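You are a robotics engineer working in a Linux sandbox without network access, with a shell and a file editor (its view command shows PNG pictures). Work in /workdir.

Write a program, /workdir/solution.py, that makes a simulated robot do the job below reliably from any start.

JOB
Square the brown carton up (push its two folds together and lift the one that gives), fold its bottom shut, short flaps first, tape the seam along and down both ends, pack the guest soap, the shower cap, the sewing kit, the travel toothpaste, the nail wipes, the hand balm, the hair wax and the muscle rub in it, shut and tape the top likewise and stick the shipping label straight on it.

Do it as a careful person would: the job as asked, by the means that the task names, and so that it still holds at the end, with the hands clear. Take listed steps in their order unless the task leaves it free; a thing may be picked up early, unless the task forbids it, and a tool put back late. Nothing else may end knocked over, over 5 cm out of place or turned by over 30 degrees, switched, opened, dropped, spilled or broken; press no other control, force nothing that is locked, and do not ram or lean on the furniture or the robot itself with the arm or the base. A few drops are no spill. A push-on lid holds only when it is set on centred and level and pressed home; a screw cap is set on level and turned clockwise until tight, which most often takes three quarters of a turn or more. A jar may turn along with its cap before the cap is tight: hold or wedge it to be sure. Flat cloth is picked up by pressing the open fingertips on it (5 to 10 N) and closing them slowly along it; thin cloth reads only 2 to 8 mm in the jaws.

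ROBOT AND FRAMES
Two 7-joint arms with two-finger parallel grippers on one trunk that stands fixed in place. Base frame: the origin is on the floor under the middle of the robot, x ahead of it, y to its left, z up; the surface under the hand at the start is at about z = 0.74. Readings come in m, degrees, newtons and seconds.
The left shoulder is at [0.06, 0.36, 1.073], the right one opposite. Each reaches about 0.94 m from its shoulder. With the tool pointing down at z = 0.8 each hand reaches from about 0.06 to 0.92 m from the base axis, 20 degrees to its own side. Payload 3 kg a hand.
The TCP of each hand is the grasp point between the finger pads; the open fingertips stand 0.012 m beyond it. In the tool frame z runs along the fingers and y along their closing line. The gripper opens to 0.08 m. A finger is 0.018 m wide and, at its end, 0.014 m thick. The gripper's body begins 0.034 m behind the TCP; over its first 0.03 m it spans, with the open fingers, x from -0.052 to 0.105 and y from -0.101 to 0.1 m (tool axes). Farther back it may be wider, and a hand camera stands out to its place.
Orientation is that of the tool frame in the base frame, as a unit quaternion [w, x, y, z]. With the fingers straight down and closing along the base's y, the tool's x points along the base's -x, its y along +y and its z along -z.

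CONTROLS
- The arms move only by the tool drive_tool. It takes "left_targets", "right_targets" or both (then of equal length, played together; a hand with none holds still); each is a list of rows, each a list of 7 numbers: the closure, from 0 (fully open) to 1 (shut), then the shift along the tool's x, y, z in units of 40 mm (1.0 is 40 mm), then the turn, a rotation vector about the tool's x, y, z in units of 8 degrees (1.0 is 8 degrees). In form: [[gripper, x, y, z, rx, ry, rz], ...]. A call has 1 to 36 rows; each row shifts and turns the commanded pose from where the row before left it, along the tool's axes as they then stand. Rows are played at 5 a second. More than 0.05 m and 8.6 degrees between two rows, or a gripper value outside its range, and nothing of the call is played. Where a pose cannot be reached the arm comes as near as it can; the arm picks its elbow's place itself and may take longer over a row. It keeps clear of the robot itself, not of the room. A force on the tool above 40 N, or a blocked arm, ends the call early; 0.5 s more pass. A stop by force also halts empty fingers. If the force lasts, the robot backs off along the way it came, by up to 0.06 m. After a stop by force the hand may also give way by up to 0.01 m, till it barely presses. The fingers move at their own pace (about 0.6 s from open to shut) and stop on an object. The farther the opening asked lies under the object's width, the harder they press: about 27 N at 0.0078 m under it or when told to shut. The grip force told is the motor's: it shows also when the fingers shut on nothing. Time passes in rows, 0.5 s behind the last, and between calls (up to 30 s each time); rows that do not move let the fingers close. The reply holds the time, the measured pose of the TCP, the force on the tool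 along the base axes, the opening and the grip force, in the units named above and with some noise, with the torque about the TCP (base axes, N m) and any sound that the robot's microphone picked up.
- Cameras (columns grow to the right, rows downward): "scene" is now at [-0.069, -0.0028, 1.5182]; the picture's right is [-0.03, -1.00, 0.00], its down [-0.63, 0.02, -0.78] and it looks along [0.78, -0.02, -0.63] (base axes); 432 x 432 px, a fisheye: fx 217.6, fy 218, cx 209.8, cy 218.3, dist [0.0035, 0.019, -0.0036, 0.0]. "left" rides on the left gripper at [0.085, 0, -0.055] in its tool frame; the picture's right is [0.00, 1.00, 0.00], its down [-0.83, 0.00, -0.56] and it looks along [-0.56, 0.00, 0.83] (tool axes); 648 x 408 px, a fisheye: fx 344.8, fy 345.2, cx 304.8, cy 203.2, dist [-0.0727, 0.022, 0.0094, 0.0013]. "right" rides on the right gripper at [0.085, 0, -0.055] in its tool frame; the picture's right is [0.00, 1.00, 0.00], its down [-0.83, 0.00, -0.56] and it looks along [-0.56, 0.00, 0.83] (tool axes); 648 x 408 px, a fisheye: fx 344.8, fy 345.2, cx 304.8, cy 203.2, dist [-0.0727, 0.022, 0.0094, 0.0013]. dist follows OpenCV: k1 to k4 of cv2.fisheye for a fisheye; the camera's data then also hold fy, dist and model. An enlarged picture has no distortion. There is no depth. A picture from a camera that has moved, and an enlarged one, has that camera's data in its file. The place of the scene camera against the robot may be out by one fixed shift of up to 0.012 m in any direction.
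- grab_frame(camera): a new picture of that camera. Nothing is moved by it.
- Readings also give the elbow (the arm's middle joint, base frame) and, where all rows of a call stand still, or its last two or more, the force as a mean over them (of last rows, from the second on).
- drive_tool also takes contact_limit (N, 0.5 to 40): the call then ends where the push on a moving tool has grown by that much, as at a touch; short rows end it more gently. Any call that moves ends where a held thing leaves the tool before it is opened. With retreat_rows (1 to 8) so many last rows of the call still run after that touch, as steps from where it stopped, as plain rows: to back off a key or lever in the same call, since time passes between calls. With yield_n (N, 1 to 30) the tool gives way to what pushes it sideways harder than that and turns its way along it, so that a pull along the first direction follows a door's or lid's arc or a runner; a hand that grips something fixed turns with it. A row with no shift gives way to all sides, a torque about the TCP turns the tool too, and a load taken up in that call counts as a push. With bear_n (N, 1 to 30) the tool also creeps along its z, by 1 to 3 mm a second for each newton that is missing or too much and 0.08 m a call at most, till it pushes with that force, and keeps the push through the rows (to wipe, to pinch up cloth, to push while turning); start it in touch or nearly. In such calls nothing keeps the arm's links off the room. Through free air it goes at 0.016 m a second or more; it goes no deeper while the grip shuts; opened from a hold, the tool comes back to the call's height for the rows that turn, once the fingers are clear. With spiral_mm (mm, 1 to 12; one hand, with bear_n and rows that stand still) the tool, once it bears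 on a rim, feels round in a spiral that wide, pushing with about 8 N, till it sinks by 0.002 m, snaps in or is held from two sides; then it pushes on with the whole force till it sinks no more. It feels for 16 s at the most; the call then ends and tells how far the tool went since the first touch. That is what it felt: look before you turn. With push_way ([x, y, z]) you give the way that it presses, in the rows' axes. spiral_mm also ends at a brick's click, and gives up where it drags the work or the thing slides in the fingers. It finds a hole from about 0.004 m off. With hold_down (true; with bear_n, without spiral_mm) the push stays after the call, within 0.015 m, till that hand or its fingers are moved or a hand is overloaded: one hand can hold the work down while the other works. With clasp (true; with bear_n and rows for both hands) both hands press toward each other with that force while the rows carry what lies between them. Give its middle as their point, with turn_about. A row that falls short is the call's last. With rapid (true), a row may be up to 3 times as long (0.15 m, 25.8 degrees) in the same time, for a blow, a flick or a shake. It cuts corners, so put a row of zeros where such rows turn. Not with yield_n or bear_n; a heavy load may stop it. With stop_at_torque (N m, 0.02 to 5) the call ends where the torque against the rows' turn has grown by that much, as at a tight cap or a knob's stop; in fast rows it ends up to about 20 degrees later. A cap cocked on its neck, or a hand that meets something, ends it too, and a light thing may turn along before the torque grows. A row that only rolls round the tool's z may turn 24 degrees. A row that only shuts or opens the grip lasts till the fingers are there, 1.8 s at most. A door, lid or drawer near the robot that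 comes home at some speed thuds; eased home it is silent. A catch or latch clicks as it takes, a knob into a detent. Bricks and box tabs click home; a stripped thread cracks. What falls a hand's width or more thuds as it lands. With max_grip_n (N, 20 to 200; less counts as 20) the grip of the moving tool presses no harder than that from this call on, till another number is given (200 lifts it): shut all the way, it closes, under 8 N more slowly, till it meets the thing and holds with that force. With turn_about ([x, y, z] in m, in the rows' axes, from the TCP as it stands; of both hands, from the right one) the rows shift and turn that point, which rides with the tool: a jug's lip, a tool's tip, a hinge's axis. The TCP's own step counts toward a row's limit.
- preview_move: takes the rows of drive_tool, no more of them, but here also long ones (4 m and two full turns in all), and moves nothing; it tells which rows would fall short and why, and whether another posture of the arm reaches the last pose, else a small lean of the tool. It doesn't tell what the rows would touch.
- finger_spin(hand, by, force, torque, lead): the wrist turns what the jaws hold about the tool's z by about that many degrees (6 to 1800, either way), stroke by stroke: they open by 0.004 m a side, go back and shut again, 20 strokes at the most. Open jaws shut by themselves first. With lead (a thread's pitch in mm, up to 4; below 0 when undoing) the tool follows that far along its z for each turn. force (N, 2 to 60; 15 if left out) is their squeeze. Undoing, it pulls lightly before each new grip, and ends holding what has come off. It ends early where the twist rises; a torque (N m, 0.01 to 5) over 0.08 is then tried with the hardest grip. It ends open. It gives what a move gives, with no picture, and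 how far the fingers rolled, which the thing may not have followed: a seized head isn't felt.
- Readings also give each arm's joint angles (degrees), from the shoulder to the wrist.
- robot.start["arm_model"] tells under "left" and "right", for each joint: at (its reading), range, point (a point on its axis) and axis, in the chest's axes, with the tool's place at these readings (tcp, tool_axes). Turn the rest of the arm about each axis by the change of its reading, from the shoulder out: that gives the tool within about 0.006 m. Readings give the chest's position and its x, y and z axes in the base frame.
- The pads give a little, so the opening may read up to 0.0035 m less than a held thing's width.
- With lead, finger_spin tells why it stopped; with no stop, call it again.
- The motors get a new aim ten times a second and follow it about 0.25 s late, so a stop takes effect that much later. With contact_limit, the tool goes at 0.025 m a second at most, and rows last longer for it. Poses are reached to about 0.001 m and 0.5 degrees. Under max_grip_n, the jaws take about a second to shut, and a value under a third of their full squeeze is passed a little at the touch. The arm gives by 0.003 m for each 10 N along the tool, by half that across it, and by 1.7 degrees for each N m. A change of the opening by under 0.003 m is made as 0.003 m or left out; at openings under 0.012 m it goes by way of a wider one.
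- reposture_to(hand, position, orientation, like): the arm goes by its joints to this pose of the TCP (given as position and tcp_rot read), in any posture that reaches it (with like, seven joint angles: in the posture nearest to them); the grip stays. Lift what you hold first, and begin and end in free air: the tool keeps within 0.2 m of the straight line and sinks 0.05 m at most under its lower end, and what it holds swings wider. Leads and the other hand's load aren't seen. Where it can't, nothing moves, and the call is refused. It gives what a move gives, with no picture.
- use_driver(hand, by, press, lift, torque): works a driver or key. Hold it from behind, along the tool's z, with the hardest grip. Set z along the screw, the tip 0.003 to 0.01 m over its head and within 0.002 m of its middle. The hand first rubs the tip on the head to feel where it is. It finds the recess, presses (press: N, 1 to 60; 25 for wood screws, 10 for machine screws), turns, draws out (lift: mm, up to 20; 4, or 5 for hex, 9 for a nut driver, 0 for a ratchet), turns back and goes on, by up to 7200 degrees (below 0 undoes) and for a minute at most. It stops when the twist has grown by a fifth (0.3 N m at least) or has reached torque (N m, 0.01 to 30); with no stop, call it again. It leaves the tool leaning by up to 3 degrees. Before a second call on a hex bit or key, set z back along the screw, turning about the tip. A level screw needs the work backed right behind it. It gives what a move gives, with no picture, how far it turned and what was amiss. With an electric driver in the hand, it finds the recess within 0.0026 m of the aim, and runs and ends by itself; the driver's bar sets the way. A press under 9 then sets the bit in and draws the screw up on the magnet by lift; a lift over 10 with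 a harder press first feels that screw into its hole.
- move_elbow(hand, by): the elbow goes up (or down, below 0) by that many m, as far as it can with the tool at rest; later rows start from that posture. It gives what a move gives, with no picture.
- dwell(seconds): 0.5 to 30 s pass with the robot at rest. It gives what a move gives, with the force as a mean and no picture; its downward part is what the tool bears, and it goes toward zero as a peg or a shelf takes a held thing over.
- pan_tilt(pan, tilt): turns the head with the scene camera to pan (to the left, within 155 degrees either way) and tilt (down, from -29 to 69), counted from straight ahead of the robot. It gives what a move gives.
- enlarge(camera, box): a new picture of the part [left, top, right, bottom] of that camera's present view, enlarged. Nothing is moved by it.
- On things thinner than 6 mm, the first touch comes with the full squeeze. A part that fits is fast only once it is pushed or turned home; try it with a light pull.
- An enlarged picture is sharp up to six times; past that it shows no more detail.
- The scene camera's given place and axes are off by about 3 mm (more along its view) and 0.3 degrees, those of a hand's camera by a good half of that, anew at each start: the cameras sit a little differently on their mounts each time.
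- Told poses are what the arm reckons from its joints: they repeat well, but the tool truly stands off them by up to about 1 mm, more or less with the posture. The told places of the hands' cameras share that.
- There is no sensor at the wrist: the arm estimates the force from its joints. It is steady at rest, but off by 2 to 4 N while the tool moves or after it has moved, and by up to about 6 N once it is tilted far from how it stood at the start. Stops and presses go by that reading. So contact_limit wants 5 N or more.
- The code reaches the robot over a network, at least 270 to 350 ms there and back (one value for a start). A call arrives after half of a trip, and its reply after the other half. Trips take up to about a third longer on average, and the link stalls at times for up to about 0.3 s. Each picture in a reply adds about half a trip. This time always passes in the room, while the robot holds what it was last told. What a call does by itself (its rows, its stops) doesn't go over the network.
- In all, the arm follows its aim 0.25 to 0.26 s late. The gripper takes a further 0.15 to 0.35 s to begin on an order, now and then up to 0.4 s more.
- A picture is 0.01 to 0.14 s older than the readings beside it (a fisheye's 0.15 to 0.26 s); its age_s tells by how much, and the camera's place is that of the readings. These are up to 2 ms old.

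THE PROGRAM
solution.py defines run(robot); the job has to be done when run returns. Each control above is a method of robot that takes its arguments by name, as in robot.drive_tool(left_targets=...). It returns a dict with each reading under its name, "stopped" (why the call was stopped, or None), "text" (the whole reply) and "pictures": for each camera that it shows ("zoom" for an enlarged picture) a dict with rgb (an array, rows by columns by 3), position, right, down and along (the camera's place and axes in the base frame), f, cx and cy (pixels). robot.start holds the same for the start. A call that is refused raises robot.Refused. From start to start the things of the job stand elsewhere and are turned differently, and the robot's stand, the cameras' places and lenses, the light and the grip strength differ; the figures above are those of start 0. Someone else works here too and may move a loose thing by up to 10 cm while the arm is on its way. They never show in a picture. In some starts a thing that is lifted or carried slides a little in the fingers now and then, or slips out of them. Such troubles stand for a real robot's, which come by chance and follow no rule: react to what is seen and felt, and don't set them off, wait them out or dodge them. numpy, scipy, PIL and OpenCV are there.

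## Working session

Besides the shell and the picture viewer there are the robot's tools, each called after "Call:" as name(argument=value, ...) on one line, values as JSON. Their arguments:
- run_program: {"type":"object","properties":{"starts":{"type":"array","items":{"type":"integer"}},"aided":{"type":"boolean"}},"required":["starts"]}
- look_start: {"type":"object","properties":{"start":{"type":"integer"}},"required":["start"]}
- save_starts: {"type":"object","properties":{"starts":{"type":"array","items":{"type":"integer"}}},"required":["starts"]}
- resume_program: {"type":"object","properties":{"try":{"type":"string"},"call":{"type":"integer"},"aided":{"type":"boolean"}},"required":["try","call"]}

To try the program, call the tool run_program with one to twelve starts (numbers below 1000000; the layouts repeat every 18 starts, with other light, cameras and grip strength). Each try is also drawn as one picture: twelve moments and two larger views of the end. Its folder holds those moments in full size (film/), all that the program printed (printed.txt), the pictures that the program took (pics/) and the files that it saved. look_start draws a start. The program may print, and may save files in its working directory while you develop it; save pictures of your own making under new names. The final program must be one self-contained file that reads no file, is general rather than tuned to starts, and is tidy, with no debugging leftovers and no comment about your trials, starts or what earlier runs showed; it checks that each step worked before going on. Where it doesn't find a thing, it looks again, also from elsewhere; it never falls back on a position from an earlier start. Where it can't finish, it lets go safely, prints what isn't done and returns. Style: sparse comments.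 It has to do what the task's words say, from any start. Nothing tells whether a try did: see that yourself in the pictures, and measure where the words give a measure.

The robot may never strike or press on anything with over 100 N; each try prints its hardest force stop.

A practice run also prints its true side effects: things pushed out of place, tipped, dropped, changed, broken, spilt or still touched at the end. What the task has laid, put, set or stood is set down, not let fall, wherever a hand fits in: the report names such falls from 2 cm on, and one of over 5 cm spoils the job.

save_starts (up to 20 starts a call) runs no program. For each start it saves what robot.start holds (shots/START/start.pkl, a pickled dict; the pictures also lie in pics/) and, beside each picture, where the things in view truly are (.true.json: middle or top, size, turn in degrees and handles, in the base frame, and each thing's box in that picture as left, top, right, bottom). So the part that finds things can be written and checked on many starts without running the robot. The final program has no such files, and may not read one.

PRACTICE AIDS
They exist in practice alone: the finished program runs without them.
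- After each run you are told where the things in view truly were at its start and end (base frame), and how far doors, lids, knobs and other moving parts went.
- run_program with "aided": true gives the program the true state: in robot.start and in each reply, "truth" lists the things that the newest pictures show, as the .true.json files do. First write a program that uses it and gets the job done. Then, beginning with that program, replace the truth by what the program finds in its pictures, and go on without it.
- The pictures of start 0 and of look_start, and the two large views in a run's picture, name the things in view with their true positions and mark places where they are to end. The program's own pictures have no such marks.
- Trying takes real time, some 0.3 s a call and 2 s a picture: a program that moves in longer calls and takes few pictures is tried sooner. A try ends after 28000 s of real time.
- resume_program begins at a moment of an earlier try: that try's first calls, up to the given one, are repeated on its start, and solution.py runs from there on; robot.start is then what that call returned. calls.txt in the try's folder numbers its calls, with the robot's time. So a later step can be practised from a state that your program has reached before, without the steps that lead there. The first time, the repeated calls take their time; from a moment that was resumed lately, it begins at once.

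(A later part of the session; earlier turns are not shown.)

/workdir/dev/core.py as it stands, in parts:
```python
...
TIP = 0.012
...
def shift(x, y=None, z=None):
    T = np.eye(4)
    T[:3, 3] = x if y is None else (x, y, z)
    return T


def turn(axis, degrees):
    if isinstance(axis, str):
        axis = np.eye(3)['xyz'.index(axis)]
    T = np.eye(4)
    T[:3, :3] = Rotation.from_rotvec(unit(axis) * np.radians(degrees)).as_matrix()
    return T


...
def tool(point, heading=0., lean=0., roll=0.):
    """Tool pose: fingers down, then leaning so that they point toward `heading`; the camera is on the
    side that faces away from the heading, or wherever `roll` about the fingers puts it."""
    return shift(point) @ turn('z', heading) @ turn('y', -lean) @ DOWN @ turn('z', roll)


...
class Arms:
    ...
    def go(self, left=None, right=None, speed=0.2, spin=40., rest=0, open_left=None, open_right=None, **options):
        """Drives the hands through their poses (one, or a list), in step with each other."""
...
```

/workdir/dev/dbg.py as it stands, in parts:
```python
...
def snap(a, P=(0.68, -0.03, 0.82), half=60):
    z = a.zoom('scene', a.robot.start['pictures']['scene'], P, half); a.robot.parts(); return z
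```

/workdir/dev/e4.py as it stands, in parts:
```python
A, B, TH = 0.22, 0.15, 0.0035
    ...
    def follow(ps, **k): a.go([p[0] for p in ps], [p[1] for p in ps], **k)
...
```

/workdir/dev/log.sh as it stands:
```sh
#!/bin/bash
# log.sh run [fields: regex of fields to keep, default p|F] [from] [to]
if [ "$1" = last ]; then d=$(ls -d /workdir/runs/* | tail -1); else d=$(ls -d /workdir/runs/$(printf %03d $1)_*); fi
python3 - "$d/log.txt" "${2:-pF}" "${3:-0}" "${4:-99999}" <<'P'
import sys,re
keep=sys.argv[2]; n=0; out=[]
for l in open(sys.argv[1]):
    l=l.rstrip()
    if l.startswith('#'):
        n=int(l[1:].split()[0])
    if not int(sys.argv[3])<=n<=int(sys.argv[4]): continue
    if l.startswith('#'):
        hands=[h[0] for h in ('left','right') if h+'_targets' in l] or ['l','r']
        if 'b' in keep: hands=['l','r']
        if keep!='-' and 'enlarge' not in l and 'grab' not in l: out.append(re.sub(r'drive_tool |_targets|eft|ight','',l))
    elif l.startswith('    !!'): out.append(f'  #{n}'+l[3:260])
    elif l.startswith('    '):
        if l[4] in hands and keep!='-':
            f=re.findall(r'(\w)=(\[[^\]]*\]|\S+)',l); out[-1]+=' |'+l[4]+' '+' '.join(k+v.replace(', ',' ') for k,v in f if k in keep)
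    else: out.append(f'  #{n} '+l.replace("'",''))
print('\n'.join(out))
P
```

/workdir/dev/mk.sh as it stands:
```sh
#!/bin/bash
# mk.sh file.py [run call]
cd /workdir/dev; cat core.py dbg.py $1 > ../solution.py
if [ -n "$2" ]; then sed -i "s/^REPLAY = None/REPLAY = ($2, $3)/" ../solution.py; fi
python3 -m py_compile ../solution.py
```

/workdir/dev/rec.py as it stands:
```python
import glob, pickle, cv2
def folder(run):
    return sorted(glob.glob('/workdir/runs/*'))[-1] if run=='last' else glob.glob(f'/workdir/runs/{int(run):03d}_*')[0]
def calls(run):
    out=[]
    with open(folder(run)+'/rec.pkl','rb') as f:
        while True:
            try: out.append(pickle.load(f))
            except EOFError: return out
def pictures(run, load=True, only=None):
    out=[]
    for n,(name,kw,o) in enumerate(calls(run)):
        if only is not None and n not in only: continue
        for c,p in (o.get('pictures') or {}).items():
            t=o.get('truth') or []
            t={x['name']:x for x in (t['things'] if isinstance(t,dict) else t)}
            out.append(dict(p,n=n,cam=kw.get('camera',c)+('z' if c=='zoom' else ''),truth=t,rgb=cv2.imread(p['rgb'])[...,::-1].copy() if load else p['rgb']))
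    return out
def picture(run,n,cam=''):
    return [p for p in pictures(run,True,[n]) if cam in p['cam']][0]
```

```bash
cd /workdir; dev/log.sh last pF 10 99 | tail -40; python3 dev/show.py last 3 330 13-23
```

```text
#10 t=20.9 l=3 r=3 |l p[0.6457 0.1542 0.7605] F[1.7 7.5 0.2] |r p[0.6453 -0.2119 0.8332] F[-0.9 -7.6 1.5]
  #11 >> {left wall: 36.1, left T: 0.0, left B: 0.0, back wall: 143.9, right B: 0.0, back B: 0.0} {carton: ([0.644, 0.033, 0.746], -90.0, 2)}
#12 t=23.8 l=7 r=7 |l p[0.6459 0.1467 0.7896] F[-0.2 5.6 0.1] |r p[0.6452 -0.1887 0.8657] F[0.2 -5.0 0.7]
  #13 >> {left wall: 61.5, right wall: 61.5, left T: 0.0, left B: 0.0, back wall: 118.5, right B: 0.0} {carton: ([0.644, 0.026, 0.762], -90.0, 11)}
#14 t=27.1 l=8 r=8 |l p[0.6456 0.1183 0.8507] F[0.9 2.5 0.8] |r p[0.6446 -0.1708 0.882] F[0.2 -1.0 -1.9]
  #15 >> {left wall: 91.4, right wall: 91.4, left T: 0.0, left B: 0.0, back wall: 88.6} {carton: ([0.644, 0.007, 0.794], -90.0, 28)}
#16 t=29.9 l=7 r=7 |l p[0.6456 0.1061 0.8884] F[1.5 3.2 0.8] |r p[0.6451 -0.1203 0.8934] F[0.9 -0.4 -2.3]
  #17 >> {left wall: 119.7, right wall: 119.7, left T: 0.0, left B: 0.0, right T: -0.0} {carton: ([0.644, 0.009, 0.814], -90.0, 42)}
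#18 t=32.6 l=6 r=6 |l p[0.6482 0.1008 0.9136] F[1.5 21.7 4.5] |r p[0.6472 -0.0846 0.8908] F[2.1 -19.1 -4.1]
  #19 >> {right wall: 135.0, left wall: 135.0, right T: -0.0, right B: 0.0, left T: 0.0} {carton: ([0.647, 0.02, 0.829], -90.0, 53)}
#20 t=37.2 l=16 r=16 |l p[0.6458 0.1408 0.7833] F[0.0 1.4 1.4] |r p[0.6445 -0.1278 0.8954] F[1.0 0.6 -3.1]
  #21 >> {left wall: 91.6, right wall: 91.6, left T: 0.0, right T: -0.0, left B: 0.0, right B: 0.0} {carton: ([0.643, 0.017, 0.762], -90.0, 11)}
#22 t=39.0 l=1 r=1 |l p[0.6442 0.1698 0.8034] F[1.1 -0.2 2.7] |r p[0.6444 -0.1581 0.9158] F[-0.3 -0.4 -0.6]
  #23 >> {left wall: 80.5, left B: 0.0, left T: 0.0, right wall: 80.5, right B: 0.0, right T: -0.0} {carton: ([0.647, 0.027, 0.742], -91.0, 0)}
6
```

View /tmp/a.png

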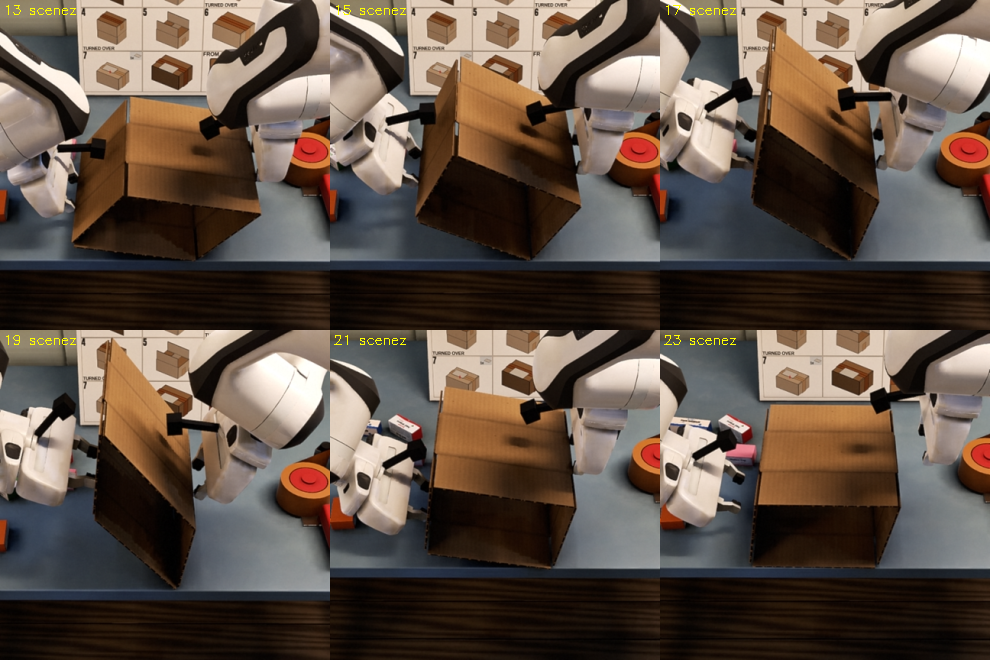

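```bash
cd /workdir/dev; cat kin.py
python3 - <<'E'
s=open('e4.py').read()
s+='''    c = r.truth['brown carton']; th = r.truth['brown carton left wall']['now']
    # centre of the lying tube
    F = shift(c['centre'][0], c['centre'][1], .74) @ turn('z', c['yaw'] + 90) @ shift(0, -.075 * np.cos(np.radians(th)), TH + .075)
    def clasp(F, gap, roll0=-45, lean=72, up=.018):
        G = F @ shift(0, 0, up) @ turn('y', roll0)
        return [G @ tool([0, s * (A / 2 + TH + gap), 0], 90 * s, -lean) @ shift(-0.009, 0, -TIP) for s in (1, -1)]
    hi = clasp(shift(0, 0, .03) @ F, .04)
    a.go(*hi, open_left=.04, open_right=.04)
    a.go(*clasp(F, .012), speed=.1); snap(a, (0.62, 0, .82))
    a.go(*clasp(F, -.004), speed=.03, rest=2); snap(a, (0.62, 0, .82))
    Z = lambda z, t: shift(F[0, 3] + .02 * t / 90, F[1, 3], .74 + z) @ turn('z', (c['yaw'] + 90) * (1 - t / 90)) @ turn('y', t)
    follow([clasp(Z(z, t), -.004) for z, t in ((.11, 0), (.145, 15), (.16, 30), (.16, 45), (.16, 60), (.15, 75), (.14, 90))], speed=.1, rest=1); snap(a, (0.62, 0, .85))
    a.go(*clasp(Z(.127, 90), -.004), speed=.03, rest=2); snap(a, (0.62, 0, .85))
    a.go(*clasp(Z(.127, 90), .04), speed=.1, rest=2); snap(a, (0.62, 0, .85))
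'''
open('e5.py','w').write(s)
E
./mk.sh e5.py 15 23
```

```text
import sys; sys.path.insert(0,'/workdir/dev')
from core import *
import pickle
M=pickle.load(open('/workdir/shots/0/start.pkl','rb'))['arm_model']
CH=shift(0,0,1.073)
class Kin:
    def __init__(s,h):
        m=M[h]; s.q0=np.array(m['at']); s.rng=np.array(m['range']); s.pt=np.array(m['point'])+[0,0,1.073]; s.ax=unit(np.array(m['axis']))
        s.T0=shift(np.array(m['tcp'])+[0,0,1.073]); s.T0[:3,:3]=Rotation.from_matrix(np.array(m['tool_axes']).T).as_matrix()
    def fk(s,q):
        T=np.eye(4); P=[];Ax=[]
        for i in range(7):
            P.append(apply(T,s.pt[i])); Ax.append(T[:3,:3]@s.ax[i])
            T=T@shift(s.pt[i])@turn(s.ax[i],q[i]-s.q0[i])@shift(-s.pt[i])
        return T@s.T0,np.array(P),np.array(Ax)
    def ik(s,T,q,it=60,null=0.0):
        q=np.array(q,float); mid=s.rng.mean(1); half=(s.rng[:,1]-s.rng[:,0])/2
        for _ in range(it):
            F,P,Ax=s.fk(q); e=np.r_[T[:3,3]-F[:3,3],0.3*rotvec(T@inverse(F))]
            J=np.vstack([np.cross(Ax,F[:3,3]-P).T,0.3*Ax.T]); Jp=J.T@np.linalg.inv(J@J.T+1e-4*np.eye(6))
            dq=np.degrees(Jp@e)-null*(np.eye(7)-Jp@J)@(((q-mid)/half)**5*20)
            q=np.clip(q+dq*min(1,10/(np.abs(dq).max()+1e-9)),s.rng[:,0],s.rng[:,1])
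            if np.linalg.norm(e)<1e-4 and not null: break
        return q,apart(s.fk(q)[0],T)
    def path(s,Ts,q=None,null=0.0):
        q=s.q0 if q is None else q; out=[]
        for T in Ts:
            F=s.fk(q)[0]; d,a=apart(F,T); n=int(max(d/.04,a/8))+1
            for i in range(n): q,e=s.ik(blend(F,T,(i+1)/n),q,it=15,null=null)
            out.append((q,e))
        return out
K={h:Kin(h) for h in HANDS}
```

Call:
resume_program(try="015_start17", call=23, aided=true)

```text
start 17: the program ran to its end; ended at 58 s after 11 calls; force stops 2, the hardest at 48 N; side effects: parcel back is still touched; picture: runs/016_start17/film.png
truly, at the start (base frame, m): brown carton middle [0.705, 0.035, 0.742], turned -90.0 degrees; guest soap middle [0.786, 0.293, 0.753], turned 46.0 degrees; brown carton inside top [0.66, 0.035, 0.818], turned -90.0 degrees; shower cap middle [0.806, 0.185, 0.752], turned -95.0 degrees; sewing kit middle [0.642, 0.292, 0.751], turned -176.0 degrees; travel toothpaste middle [0.894, 0.299, 0.753], turned -99.0 degrees; nail wipes middle [0.886, 0.202, 0.755], turned 52.0 degrees; hand balm middle [0.763, 0.405, 0.758], turned -5.0 degrees; hair wax middle [0.552, 0.387, 0.758], turned 160.0 degrees; muscle rub middle [0.693, 0.42, 0.758], turned 9.0 degrees; shipping label middle [0.795, -0.455, 0.815], turned -90.0 degrees; brown carton back bottom flap middle [0.616, -0.115, 0.751], turned to 0.0 degrees (shut 90.0, open 0.0); brown carton front bottom flap middle [0.616, 0.035, 0.742], turned to 0.0 degrees (shut 90.0, open 0.0); brown carton left bottom flap middle [0.62, 0.07, 0.748], turned to 0.0 degrees (shut 90.0, open 0.0); brown carton back wall middle [0.705, -0.115, 0.751], turned to 178.0 degrees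 (shut 90.0, open 0.0); brown carton left wall middle [0.705, 0.07, 0.748], turned to 2.0 degrees (shut 90.0, open 0.0)
truly, at the end (base frame, m): brown carton middle [0.547, 0.024, 0.742], turned -70.0 degrees; guest soap middle [0.786, 0.293, 0.753], turned 46.0 degrees; shower cap middle [0.806, 0.185, 0.752], turned -95.0 degrees; sewing kit middle [0.642, 0.292, 0.751], turned -176.0 degrees; travel toothpaste middle [0.894, 0.299, 0.753], turned -99.0 degrees; nail wipes middle [0.886, 0.202, 0.755], turned 52.0 degrees; hand balm middle [0.763, 0.405, 0.758], turned -5.0 degrees; hair wax middle [0.552, 0.387, 0.758], turned 160.0 degrees; muscle rub middle [0.693, 0.42, 0.758], turned 9.0 degrees; shipping label middle [0.795, -0.455, 0.815], turned -90.0 degrees; brown carton right top flap middle [0.681, -0.092, 0.803], turned to 1.4 degrees (shut 90.0, open 0.0); brown carton right wall middle [0.602, -0.123, 0.802], turned to 53.0 degrees (shut 90.0, open 0.0); brown carton left top flap middle [0.604, 0.115, 0.804], turned to 1.3 degrees (shut 90.0, open 0.0); brown carton back top flap middle [0.662, -0.029, 0.864], turned to 1.4 degrees (shut 90.0, open 0.0); brown carton back wall middle [0.579, -0.06, 0.865], turned to 127.0 degrees (shut 90.0, open 0.0); brown carton right bottom flap middle [0.522, -0.152, 0.802], turned to 0.0 degrees (shut 90.0, open 0.0)
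truly, parts that move: brown carton back bottom flap turns from 90 (shut) to 0 (open) degrees: 0 at the start, 0 to 0.1 on the way, 0.1 at the end; brown carton front bottom flap turns from 90 (shut) to 0 (open) degrees: 0 at the start, 0 to 0.1 on the way, 0 at the end; brown carton left bottom flap turns from 90 (shut) to 0 (open) degrees: 0 at the start, 0 to 0 on the way, 0 at the end; brown carton back wall turns from 90 (shut) to 0 (open) degrees: 178 at the start, 45 to 178 on the way, 127 at the end; brown carton left wall turns from 90 (shut) to 0 (open) degrees: 2 at the start, 2 to 135 on the way, 88.7 at the end; brown carton left top flap turns from 90 (shut) to 0 (open) degrees: 0 at the start, 0 to 1.3 on the way, 1.3 at the end; brown carton right bottom flap turns from 90 (shut) to 0 (open) degrees: 0 at the start, 0 to 0 on the way, 0 at the end; brown carton back top flap turns from 90 (shut) to 0 (open) degrees: 0 at the start, 0 to 1.4 on the way, 1.4 at the end
```

```bash
cd /workdir; dev/log.sh last pFq 24 99 | tail -40; python3 dev/show.py last 3 330 24-53
```

```text
#24 t=43.3 l=10 r=10 |l p[0.6531 0.183 0.8623] F[1.7 0.8 2.9] q[-41.3 49.4 46.9 115.3 71.4 46.7 -14.1] |r p[0.6474 -0.153 0.8634] F[0.4 -1.5 -0.5] q[-13.0 36.8 19.0 116.5 93.6 61.1 -18.9]
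#25 t=44.8 l=3 r=3 |l p[0.6529 0.1548 0.8323] F[2.1 1.0 2.1] q[-37.6 54.3 46.3 112.9 72.8 43.7 -17.2] |r p[0.6478 -0.1244 0.8333] F[0.1 -0.3 -1.7] q[-10.6 41.8 19.8 113.6 96.0 58.8 -21.7]
  #26 >> {left wall: 80.5, right wall: 80.5, left T: 0.0, right T: -0.0, right B: 0.0, left B: 0.0} {carton: ([0.647, 0.027, 0.742], -91.0, 0)}
#27 t=47.2 l=5 r=5 |l p[0.6539 0.1432 0.8327] F[2.0 8.2 3.1] q[-36.5 54.6 46.7 112.5 73.6 42.5 -17.4] |r p[0.6492 -0.1127 0.8342] F[0.8 -6.0 0.9] q[-9.9 42.2 20.4 113.0 97.0 58.0 -22.1]
  #28 >> {left wall: 88.7, right wall: 88.7, left T: 0.0, right T: -0.0, right B: 0.0, left B: 0.0} {carton: ([0.648, 0.017, 0.742], -90.0, 0)}
#29 t=51.1 l=14 r=14 |l p[0.6786 0.1392 0.8878] F[2.0 1.2 1.7] q[-23.4 50.0 33.2 96.1 54.3 67.7 80.7] |r p[0.6882 -0.1106 0.9064] F[0.9 0.2 -2.6] q[-6.6 44.3 15.5 94.4 69.4 74.0 76.7]
  #29 !! stopped in row 13 (right hand): the force on the tool passed its limit at 48 N (the readings are from after the stop); the commanded pose is now the measured one
  #30 >> {right T: 1.4, left T: 1.3, right wall: 79.1, back T: 1.4, back wall: 100.9} {carton: ([0.565, 0.001, 0.742], -65.0, 0)}
#31 t=54.4 l=10 r=10 |l p[0.6821 0.1385 0.8662] F[2.8 0.1 3.5] q[-21.1 54.8 30.8 90.7 53.1 72.1 92.1] |r p[0.6889 -0.1131 0.8869] F[1.9 -0.6 3.8] q[-6.7 50.7 14.8 87.9 67.3 81.0 91.5]
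  #31 !! stopped in row 10 (right hand): the force on the tool passed its limit at 46 N (the readings are from after the stop); the commanded pose is now the measured one
  #32 >> {right T: 1.4, left T: 1.3, right wall: 77.4, back T: 1.4, back wall: 102.6} {carton: ([0.565, 0.001, 0.742], -65.0, 0)}
#33 t=56.9 l=5 r=5 |l p[0.6813 0.181 0.8638] F[3.0 -0.1 2.3] q[-23.9 54.6 29.1 90.5 51.5 76.0 91.7] |r p[0.6808 -0.1529 0.8615] F[1.8 -0.1 -2.5] q[-8.7 50.9 12.8 89.9 65.0 81.5 87.6]
  #34 >> {right wall: 53.0, left T: 1.3, back T: 1.4, back wall: 127.0, right B: 0.0} {carton: ([0.547, 0.024, 0.742], -70.0, 0)}
5
```

View /tmp/a.png

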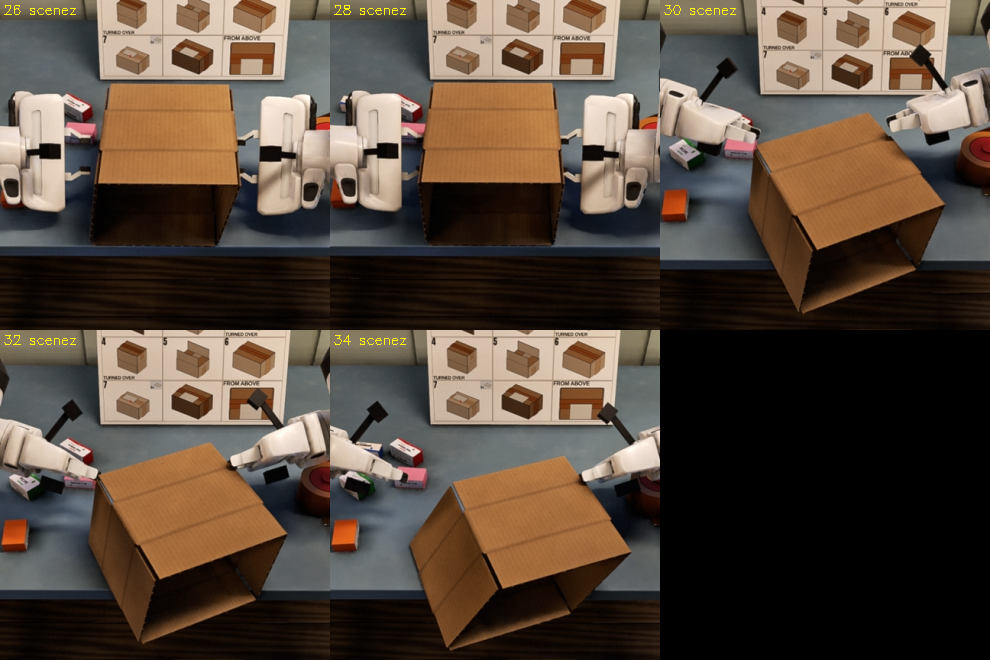

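```bash
cd /workdir; ls runs/016_start17/film; cat runs/016_start17/printed.txt | tail; cat dev/mont.py
```

```text
00_19s.png
01_24s.png
02_24s.png
03_30s.png
04_37s.png
05_37s.png
06_43s.png
07_43s.png
08_51s.png
09_57s.png
10_57s.png
11_58s.png
import sys, cv2, numpy as np, glob, os
# usage: mont.py out cols scale files...  (hand pictures are turned upright)
def mont(out, cols, scale, files, flip=True):
    ims=[]
    for f in files:
        im=cv2.imread(f)
        b=os.path.basename(f)
        if flip and ('left' in b or 'right' in b): im=cv2.rotate(im,cv2.ROTATE_180)
        im=cv2.resize(im,None,fx=scale,fy=scale,interpolation=cv2.INTER_AREA if scale<1 else cv2.INTER_CUBIC)
        cv2.putText(im,b[:-4],(3,14),0,0.45,(0,255,255),1)
        ims.append(im)
    h=max(i.shape[0] for i in ims); w=max(i.shape[1] for i in ims)
    rows=(len(ims)+cols-1)//cols
    M=np.zeros((h*rows,w*cols,3),np.uint8)
    for k,i in enumerate(ims):
        M[(k//cols)*h:(k//cols)*h+i.shape[0],(k%cols)*w:(k%cols)*w+i.shape[1]]=i
    cv2.imwrite(out,M)
if __name__=='__main__':
    mont(sys.argv[1],int(sys.argv[2]),float(sys.argv[3]),sys.argv[4:])
```

View /workdir/runs/016_start17/film.png

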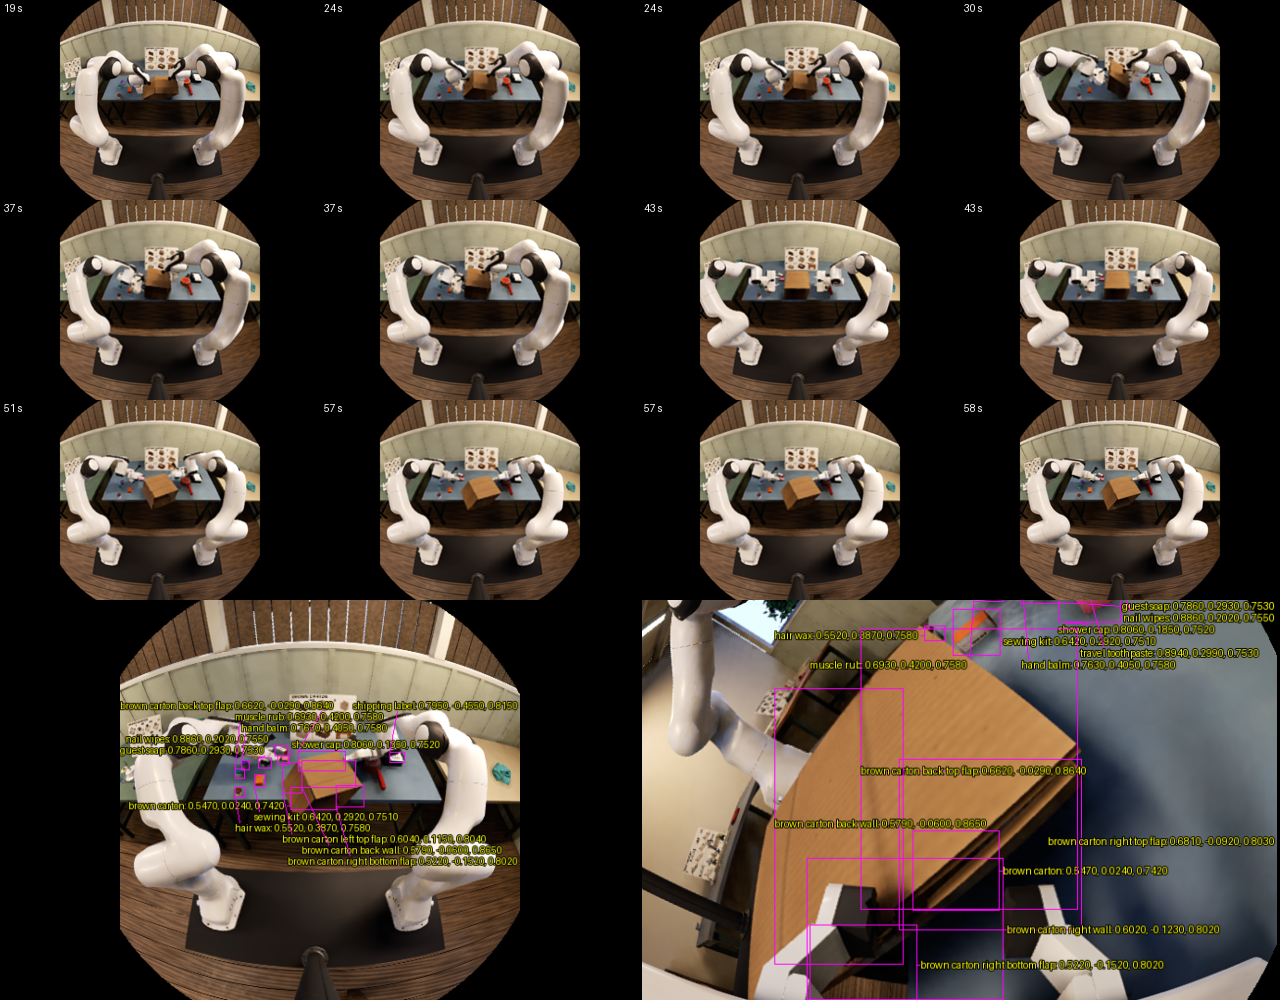

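```bash
cd /workdir/dev; python3 - <<'E'
s=open('e5.py').read()
i=s.index("    Z = lambda z, t")
s=s[:i]+'''    Z = lambda z, t: shift(F[0, 3] + .02 * t / 90, F[1, 3], .74 + z) @ turn('z', (c['yaw'] + 90) * (1 - t / 90)) @ turn('y', t)
    a.go(*clasp(F, -.007), speed=.03, rest=2)
    for z, t in ((.11, 0), (.145, 15), (.16, 30), (.16, 60), (.14, 90)):
        a.go(*clasp(Z(z, t), -.007), speed=.08, spin=20, rest=1); snap(a, (0.62, 0, .85))
    a.go(*clasp(Z(.127, 90), -.007), speed=.02, rest=2); snap(a, (0.62, 0, .85))
    a.go(*clasp(Z(.127, 90), .04), speed=.1, rest=2); snap(a, (0.62, 0, .85))
'''
open('e5.py','w').write(s)
E
./mk.sh e5.py 16 28
```

```text
(no output)
```

Call:
resume_program(try="016_start17", call=28, aided=true)

```text
start 17: the program ran to its end; ended at 69 s after 15 calls; force stops 1, the hardest at 49 N; side effects: none; picture: runs/017_start17/film.png
truly, at the start (base frame, m): brown carton middle [0.705, 0.035, 0.742], turned -90.0 degrees; guest soap middle [0.786, 0.293, 0.753], turned 46.0 degrees; brown carton inside top [0.66, 0.035, 0.818], turned -90.0 degrees; shower cap middle [0.806, 0.185, 0.752], turned -95.0 degrees; sewing kit middle [0.642, 0.292, 0.751], turned -176.0 degrees; travel toothpaste middle [0.894, 0.299, 0.753], turned -99.0 degrees; nail wipes middle [0.886, 0.202, 0.755], turned 52.0 degrees; hand balm middle [0.763, 0.405, 0.758], turned -5.0 degrees; hair wax middle [0.552, 0.387, 0.758], turned 160.0 degrees; muscle rub middle [0.693, 0.42, 0.758], turned 9.0 degrees; shipping label middle [0.795, -0.455, 0.815], turned -90.0 degrees; brown carton back bottom flap middle [0.616, -0.115, 0.751], turned to 0.0 degrees (shut 90.0, open 0.0); brown carton front bottom flap middle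 [0.616, 0.035, 0.742], turned to 0.0 degrees (shut 90.0, open 0.0); brown carton left bottom flap middle [0.62, 0.07, 0.748], turned to 0.0 degrees (shut 90.0, open 0.0); brown carton back wall middle [0.705, -0.115, 0.751], turned to 178.0 degrees (shut 90.0, open 0.0); brown carton left wall middle [0.705, 0.07, 0.748], turned to 2.0 degrees (shut 90.0, open 0.0)
truly, at the end (base frame, m): brown carton middle [0.663, 0.003, 0.742], turned -91.0 degrees; guest soap middle [0.786, 0.293, 0.753], turned 46.0 degrees; shower cap middle [0.806, 0.185, 0.752], turned -95.0 degrees; sewing kit middle [0.642, 0.292, 0.751], turned -176.0 degrees; travel toothpaste middle [0.894, 0.299, 0.753], turned -99.0 degrees; nail wipes middle [0.886, 0.202, 0.755], turned 52.0 degrees; hand balm middle [0.763, 0.405, 0.758], turned -5.0 degrees; hair wax middle [0.552, 0.387, 0.758], turned 160.0 degrees; muscle rub middle [0.693, 0.42, 0.758], turned 9.0 degrees; shipping label middle [0.795, -0.455, 0.815], turned -90.0 degrees; brown carton right wall middle [0.662, -0.119, 0.818], turned to 82.6 degrees (shut 90.0, open 0.0); brown carton right top flap middle [0.747, -0.119, 0.818], turned to 1.0 degrees (shut 90.0, open 0.0); brown carton left wall middle [0.665, 0.105, 0.818], turned to 82.6 degrees (shut 90.0, open 0.0); brown carton left top flap middle [0.75, 0.104, 0.818], turned to 0.0 degrees (shut 90.0, open 0.0); brown carton right bottom flap middle [0.577, -0.118, 0.818], turned to 0.0 degrees (shut 90.0, open 0.0); brown carton left bottom flap middle [0.58, 0.106, 0.818], turned to 0.0 degrees (shut 90.0, open 0.0)
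truly, parts that move: brown carton back bottom flap turns from 90 (shut) to 0 (open) degrees: 0 at the start, 0 to 0 on the way, 0 at the end; brown carton front bottom flap turns from 90 (shut) to 0 (open) degrees: 0 at the start, 0 to 0 on the way, 0 at the end; brown carton left bottom flap turns from 90 (shut) to 0 (open) degrees: 0 at the start, 0 to 0 on the way, 0 at the end; brown carton back wall turns from 90 (shut) to 0 (open) degrees: 178 at the start, 71.6 to 178 on the way, 97.4 at the end; brown carton left wall turns from 90 (shut) to 0 (open) degrees: 2 at the start, 2 to 108.4 on the way, 82.6 at the end; brown carton left top flap turns from 90 (shut) to 0 (open) degrees: 0 at the start, 0 to 0 on the way, 0 at the end; brown carton right wall turns from 90 (shut) to 0 (open) degrees: 80.5 at the start, 80.5 to 108.4 on the way, 82.6 at the end; brown carton right bottom flap turns from 90 (shut) to 0 (open) degrees: 0 at the start, 0 to 0 on the way, 0 at the end
```

```bash
cd /workdir; dev/log.sh last pF 29 99 | tail -40; python3 dev/show.py last 4 300 29-53
```

```text
#29 t=49.3 l=3 r=3 |l p[0.654 0.143 0.8327] F[1.9 13.5 3.4] |r p[0.6498 -0.1126 0.8346] F[-0.4 -11.4 1.7]
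#30 t=50.8 l=3 r=3 |l p[0.6544 0.1429 0.8625] F[2.6 11.6 1.6] |r p[0.649 -0.1129 0.8636] F[0.5 -13.4 -1.3]
  #31 >> {left wall: 89.7, right wall: 89.7, left T: 0.0, right T: -0.0, right B: 0.0, left B: 0.0, back wall: 90.3} {carton: ([0.648, 0.016, 0.771], -91.0, 0)}
#32 t=53.2 l=5 r=5 |l p[0.6608 0.1427 0.897] F[1.8 12.1 2.1] |r p[0.6569 -0.1131 0.8972] F[1.0 -11.2 -2.2]
  #33 >> {left wall: 89.6, right wall: 89.5, left T: 0.0, right T: -0.0, right B: 0.0, left B: 0.0, back wall: 90.5} {carton: ([0.631, 0.017, 0.809], -90.0, 15)}
#34 t=55.7 l=5 r=5 |l p[0.6654 0.1366 0.9103] F[1.5 3.6 2.5] |r p[0.6624 -0.107 0.911] F[-0.6 -3.1 0.5]
  #35 >> {left wall: 108.4, right wall: 108.4, left B: 0.0, left T: 0.0, back wall: 71.6, right T: -0.0} {carton: ([0.668, -0.009, 0.761], -93.0, 10)}
#36 t=59.1 l=9 r=9 |l p[0.6751 0.1369 0.9038] F[1.7 4.3 2.2] |r p[0.6749 -0.1061 0.9098] F[0.3 -2.2 10.7]
  #37 >> {left wall: 106.5, left T: 0.0, right wall: 106.5, right T: -0.0, left B: 0.0, back wall: 73.5} {carton: ([0.66, -0.008, 0.759], -88.0, 9)}
#38 t=61.4 l=9 r=9 |l p[0.6788 0.1407 0.8918] F[3.2 5.2 1.5] |r p[0.6837 -0.1071 0.9129] F[1.5 -5.0 2.9]
  #38 !! stopped in row 5 (right hand): the force on the tool passed its limit at 49 N (the readings are from after the stop); the commanded pose is now the measured one
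  #39 >> {left wall: 103.1, left T: 0.0, right wall: 103.1, left B: 0.0, right T: -0.0, back wall: 76.9} {carton: ([0.662, 0.0, 0.755], -89.0, 7)}
#40 t=65.8 l=15 r=15 |l p[0.6818 0.1424 0.8637] F[0.2 16.7 1.5] |r p[0.6841 -0.1148 0.8691] F[3.6 -18.7 15.0]
  #41 >> {left wall: 96.3, right wall: 96.3, right T: 1.0, left T: 0.0, left B: 0.0, right B: 0.0} {carton: ([0.663, 0.001, 0.745], -90.0, 3)}
#42 t=68.3 l=5 r=5 |l p[0.6812 0.1813 0.8637] F[2.7 -0.2 2.6] |r p[0.6798 -0.1508 0.8621] F[1.4 -1.2 -1.2]
  #43 >> {right wall: 82.6, right T: 1.0, left wall: 82.6, left T: 0.0, right B: 0.0, left B: 0.0, back wall: 97.4} {carton: ([0.663, 0.003, 0.742], -91.0, 0)}
7
```

View /tmp/a.png

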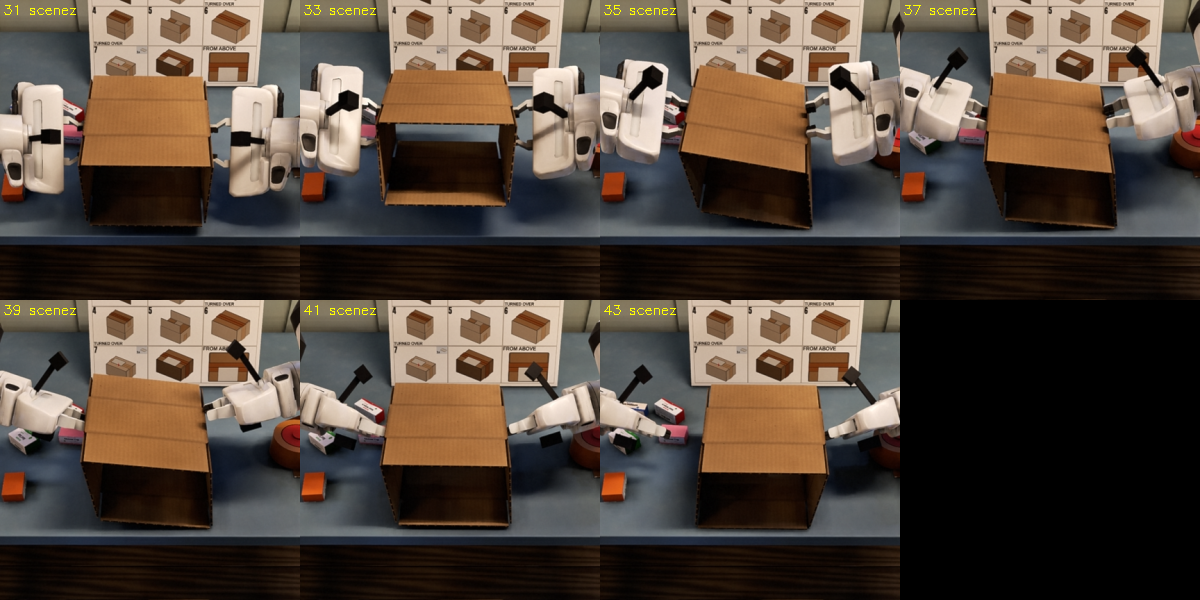

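```bash
cd /workdir/dev; cat >> e5.py <<'E'
    c = r.truth['brown carton']; th = r.truth['brown carton left wall']['now']
    F = shift(c['centre'][0], c['centre'][1], .74) @ turn('z', c['yaw'] + 90) @ shift(0, -.075 * np.cos(np.radians(th)), TH + .075)
    a.go(*clasp(shift(0, 0, .03) @ F, .04))
    a.go(*clasp(F, .012), speed=.1)
    a.go(*clasp(F, -.007), speed=.03, rest=2)
    for z, t in ((.11, 0), (.145, 15), (.16, 30), (.16, 60), (.14, 90)):
        a.go(*clasp(Z(z, t), -.007), speed=.08, spin=20, rest=1); snap(a, (0.62, 0, .85))
    a.go(*clasp(Z(.127, 90), -.007), speed=.02, rest=2); snap(a, (0.62, 0, .85))
    a.go(*clasp(Z(.127, 90), .04), speed=.1, rest=2); snap(a, (0.62, 0, .85))
E
./mk.sh e5.py 17 43
```

```text
(no output)
```

Call:
resume_program(try="017_start17", call=43, aided=true)

```text
start 17: the program ran to its end; ended at 94 s after 17 calls; force stops 3, the hardest at 49 N; side effects: parcel left top is still touched; picture: runs/018_start17/film.png
truly, at the start (base frame, m): brown carton middle [0.705, 0.035, 0.742], turned -90.0 degrees; guest soap middle [0.786, 0.293, 0.753], turned 46.0 degrees; brown carton inside top [0.66, 0.035, 0.818], turned -90.0 degrees; shower cap middle [0.806, 0.185, 0.752], turned -95.0 degrees; sewing kit middle [0.642, 0.292, 0.751], turned -176.0 degrees; travel toothpaste middle [0.894, 0.299, 0.753], turned -99.0 degrees; nail wipes middle [0.886, 0.202, 0.755], turned 52.0 degrees; hand balm middle [0.763, 0.405, 0.758], turned -5.0 degrees; hair wax middle [0.552, 0.387, 0.758], turned 160.0 degrees; muscle rub middle [0.693, 0.42, 0.758], turned 9.0 degrees; shipping label middle [0.795, -0.455, 0.815], turned -90.0 degrees; brown carton back bottom flap middle [0.616, -0.115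, 0.751], turned to 0.0 degrees (shut 90.0, open 0.0); brown carton front bottom flap middle [0.616, 0.035, 0.742], turned to 0.0 degrees (shut 90.0, open 0.0); brown carton left bottom flap middle [0.62, 0.07, 0.748], turned to 0.0 degrees (shut 90.0, open 0.0); brown carton back wall middle [0.705, -0.115, 0.751], turned to 178.0 degrees (shut 90.0, open 0.0); brown carton left wall middle [0.705, 0.07, 0.748], turned to 2.0 degrees (shut 90.0, open 0.0)
truly, at the end (base frame, m): brown carton middle [0.652, 0.141, 0.742], turned -83.0 degrees; guest soap middle [0.786, 0.293, 0.753], turned 46.0 degrees; brown carton inside top [0.608, 0.136, 0.818], turned -83.0 degrees; shower cap middle [0.806, 0.185, 0.752], turned -95.0 degrees; sewing kit middle [0.642, 0.292, 0.751], turned -176.0 degrees; travel toothpaste middle [0.894, 0.299, 0.753], turned -99.0 degrees; nail wipes middle [0.886, 0.202, 0.755], turned 52.0 degrees; hand balm middle [0.763, 0.405, 0.758], turned -5.0 degrees; hair wax middle [0.552, 0.387, 0.758], turned 160.0 degrees; muscle rub middle [0.693, 0.42, 0.758], turned 9.0 degrees; shipping label middle [0.795, -0.455, 0.815], turned -90.0 degrees; brown carton left top flap middle [0.73, 0.201, 0.789], turned to 2.1 degrees (shut 90.0, open 0.0); brown carton left wall middle [0.646, 0.192, 0.79], turned to 37.0 degrees (shut 90.0, open 0.0); brown carton back top flap middle [0.754, 0.033, 0.835], turned to 0.7 degrees (shut 90.0, open 0.0); brown carton back wall middle [0.666, 0.022, 0.836], turned to 143.0 degrees (shut 90.0, open 0.0); brown carton left bottom flap middle [0.562, 0.182, 0.79], turned to 0.0 degrees (shut 90.0, open 0.0)
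truly, parts that move: brown carton back bottom flap turns from 90 (shut) to 0 (open) degrees: 0 at the start, 0 to 0.1 on the way, 0.1 at the end; brown carton front bottom flap turns from 90 (shut) to 0 (open) degrees: 0 at the start, 0 to 1.3 on the way, 0.9 at the end; brown carton left bottom flap turns from 90 (shut) to 0 (open) degrees: 0 at the start, 0 to 0 on the way, 0 at the end; brown carton back wall turns from 90 (shut) to 0 (open) degrees: 178 at the start, 71.6 to 178 on the way, 143 at the end; brown carton left wall turns from 90 (shut) to 0 (open) degrees: 2 at the start, 2 to 108.4 on the way, 37 at the end; brown carton right wall turns from 90 (shut) to 0 (open) degrees: 88.7 at the start, 36.9 to 108.4 on the way, 37 at the end; brown carton left top flap turns from 90 (shut) to 0 (open) degrees: 0 at the start, -0.7 to 2.1 on the way, 2.1 at the end; brown carton right top flap turns from 90 (shut) to 0 (open) degrees: -0 at the start, -0 to 1 on the way, 0.9 at the end
```

```bash
cd /workdir; dev/log.sh last pF 44 99 | tail -40; python3 dev/show.py last 4 300 44-73
```

```text
#44 t=72.4 l=12 r=12 |l p[0.6682 0.1597 0.8638] F[2.4 -0.7 2.5] |r p[0.6614 -0.1727 0.8614] F[1.7 0.0 -1.1]
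#45 t=73.8 l=3 r=3 |l p[0.6678 0.1318 0.8328] F[1.7 -0.4 2.4] |r p[0.6613 -0.1443 0.8314] F[0.8 -1.9 -0.5]
#46 t=75.9 l=6 r=6 |l p[0.6693 0.1217 0.8332] F[0.5 15.2 4.1] |r p[0.663 -0.1337 0.8325] F[1.3 -16.1 1.6]
#47 t=77.4 l=3 r=3 |l p[0.6692 0.1213 0.8631] F[3.2 14.0 2.0] |r p[0.6624 -0.1344 0.8622] F[1.8 -15.6 -2.3]
  #48 >> {right wall: 89.5, left wall: 89.5, left T: 0.0, right B: 0.0, right T: 1.0, left B: 0.0, back wall: 90.5, back T: 0.1, back B: 0.1} {carton: ([0.665, -0.006, 0.772], -90.0, 0)}
#49 t=80.1 l=5 r=5 |l p[0.6764 0.1212 0.8972] F[1.4 14.2 2.2] |r p[0.6705 -0.1346 0.8963] F[-0.1 -15.4 -0.5]
  #50 >> {right wall: 89.5, left wall: 89.5, left T: 0.0, right B: 0.0, right T: 1.0, left B: 0.0, back wall: 90.5, back T: 0.1} {carton: ([0.649, -0.005, 0.809], -90.0, 15)}
#51 t=82.5 l=5 r=5 |l p[0.68 0.1126 0.9112] F[1.2 1.7 2.2] |r p[0.6759 -0.1254 0.9097] F[0.2 -3.1 -1.1]
  #52 >> {right wall: 65.2, right B: 0.0, left wall: 65.2, right T: 0.9, left T: 0.0, back wall: 114.8, back T: 0.1, left B: 0.0, back B: 0.1} {carton: ([0.659, 0.02, 0.77], -83.0, 15)}
#53 t=85.8 l=9 r=9 |l p[0.6912 0.1128 0.9058] F[2.3 1.4 6.9] |r p[0.6867 -0.1265 0.9031] F[-0.4 -3.8 -0.5]
  #54 >> {right wall: 60.2, right B: 0.0, left wall: 60.2, right T: 0.9, left T: 0.0, back wall: 119.8, back T: 0.1, left B: 0.0, back B: 0.1} {carton: ([0.664, 0.024, 0.775], -82.0, 17)}
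#55 t=88.4 l=9 r=9 |l p[0.6997 0.1101 0.9093] F[2.9 0.4 10.6] |r p[0.6907 -0.1303 0.8892] F[-1.4 -3.0 -3.2]
  #55 !! stopped in row 6 (left hand): the force on the tool passed its limit at 40 N (the readings are from after the stop); the commanded pose is now the measured one
  #56 >> {right wall: 59.4, right B: 0.0, right T: 0.9, left wall: 59.4, left T: -0.3, back wall: 120.6, back T: 1.0, back B: 0.1} {carton: ([0.666, 0.024, 0.773], -81.0, 15)}
#57 t=91.0 l=14 r=14 |l p[0.703 0.1094 0.9086] F[3.1 -0.6 9.6] |r p[0.6929 -0.1308 0.8813] F[1.3 -1.7 -2.1]
  #57 !! stopped in row 6 (left hand): the force on the tool passed its limit at 44 N (the readings are from after the stop); the commanded pose is now the measured one
  #58 >> {right wall: 57.3, right B: 0.0, right T: 0.9, left wall: 57.3, left T: -0.4, back wall: 122.7, back T: 0.5, back B: 0.1} {carton: ([0.667, 0.03, 0.771], -80.0, 14)}
#59 t=93.7 l=6 r=6 |l p[0.6962 0.1608 0.8619] F[1.6 0.9 1.6] |r p[0.6978 -0.1754 0.8636] F[0.2 0.4 -0.9]
  #60 >> {left T: 2.1, left wall: 37.0, back T: 0.7, back wall: 143.0, left B: 0.0, right wall: 37.0, front B: 0.9} {carton: ([0.652, 0.141, 0.742], -83.0, 0)}
7
```

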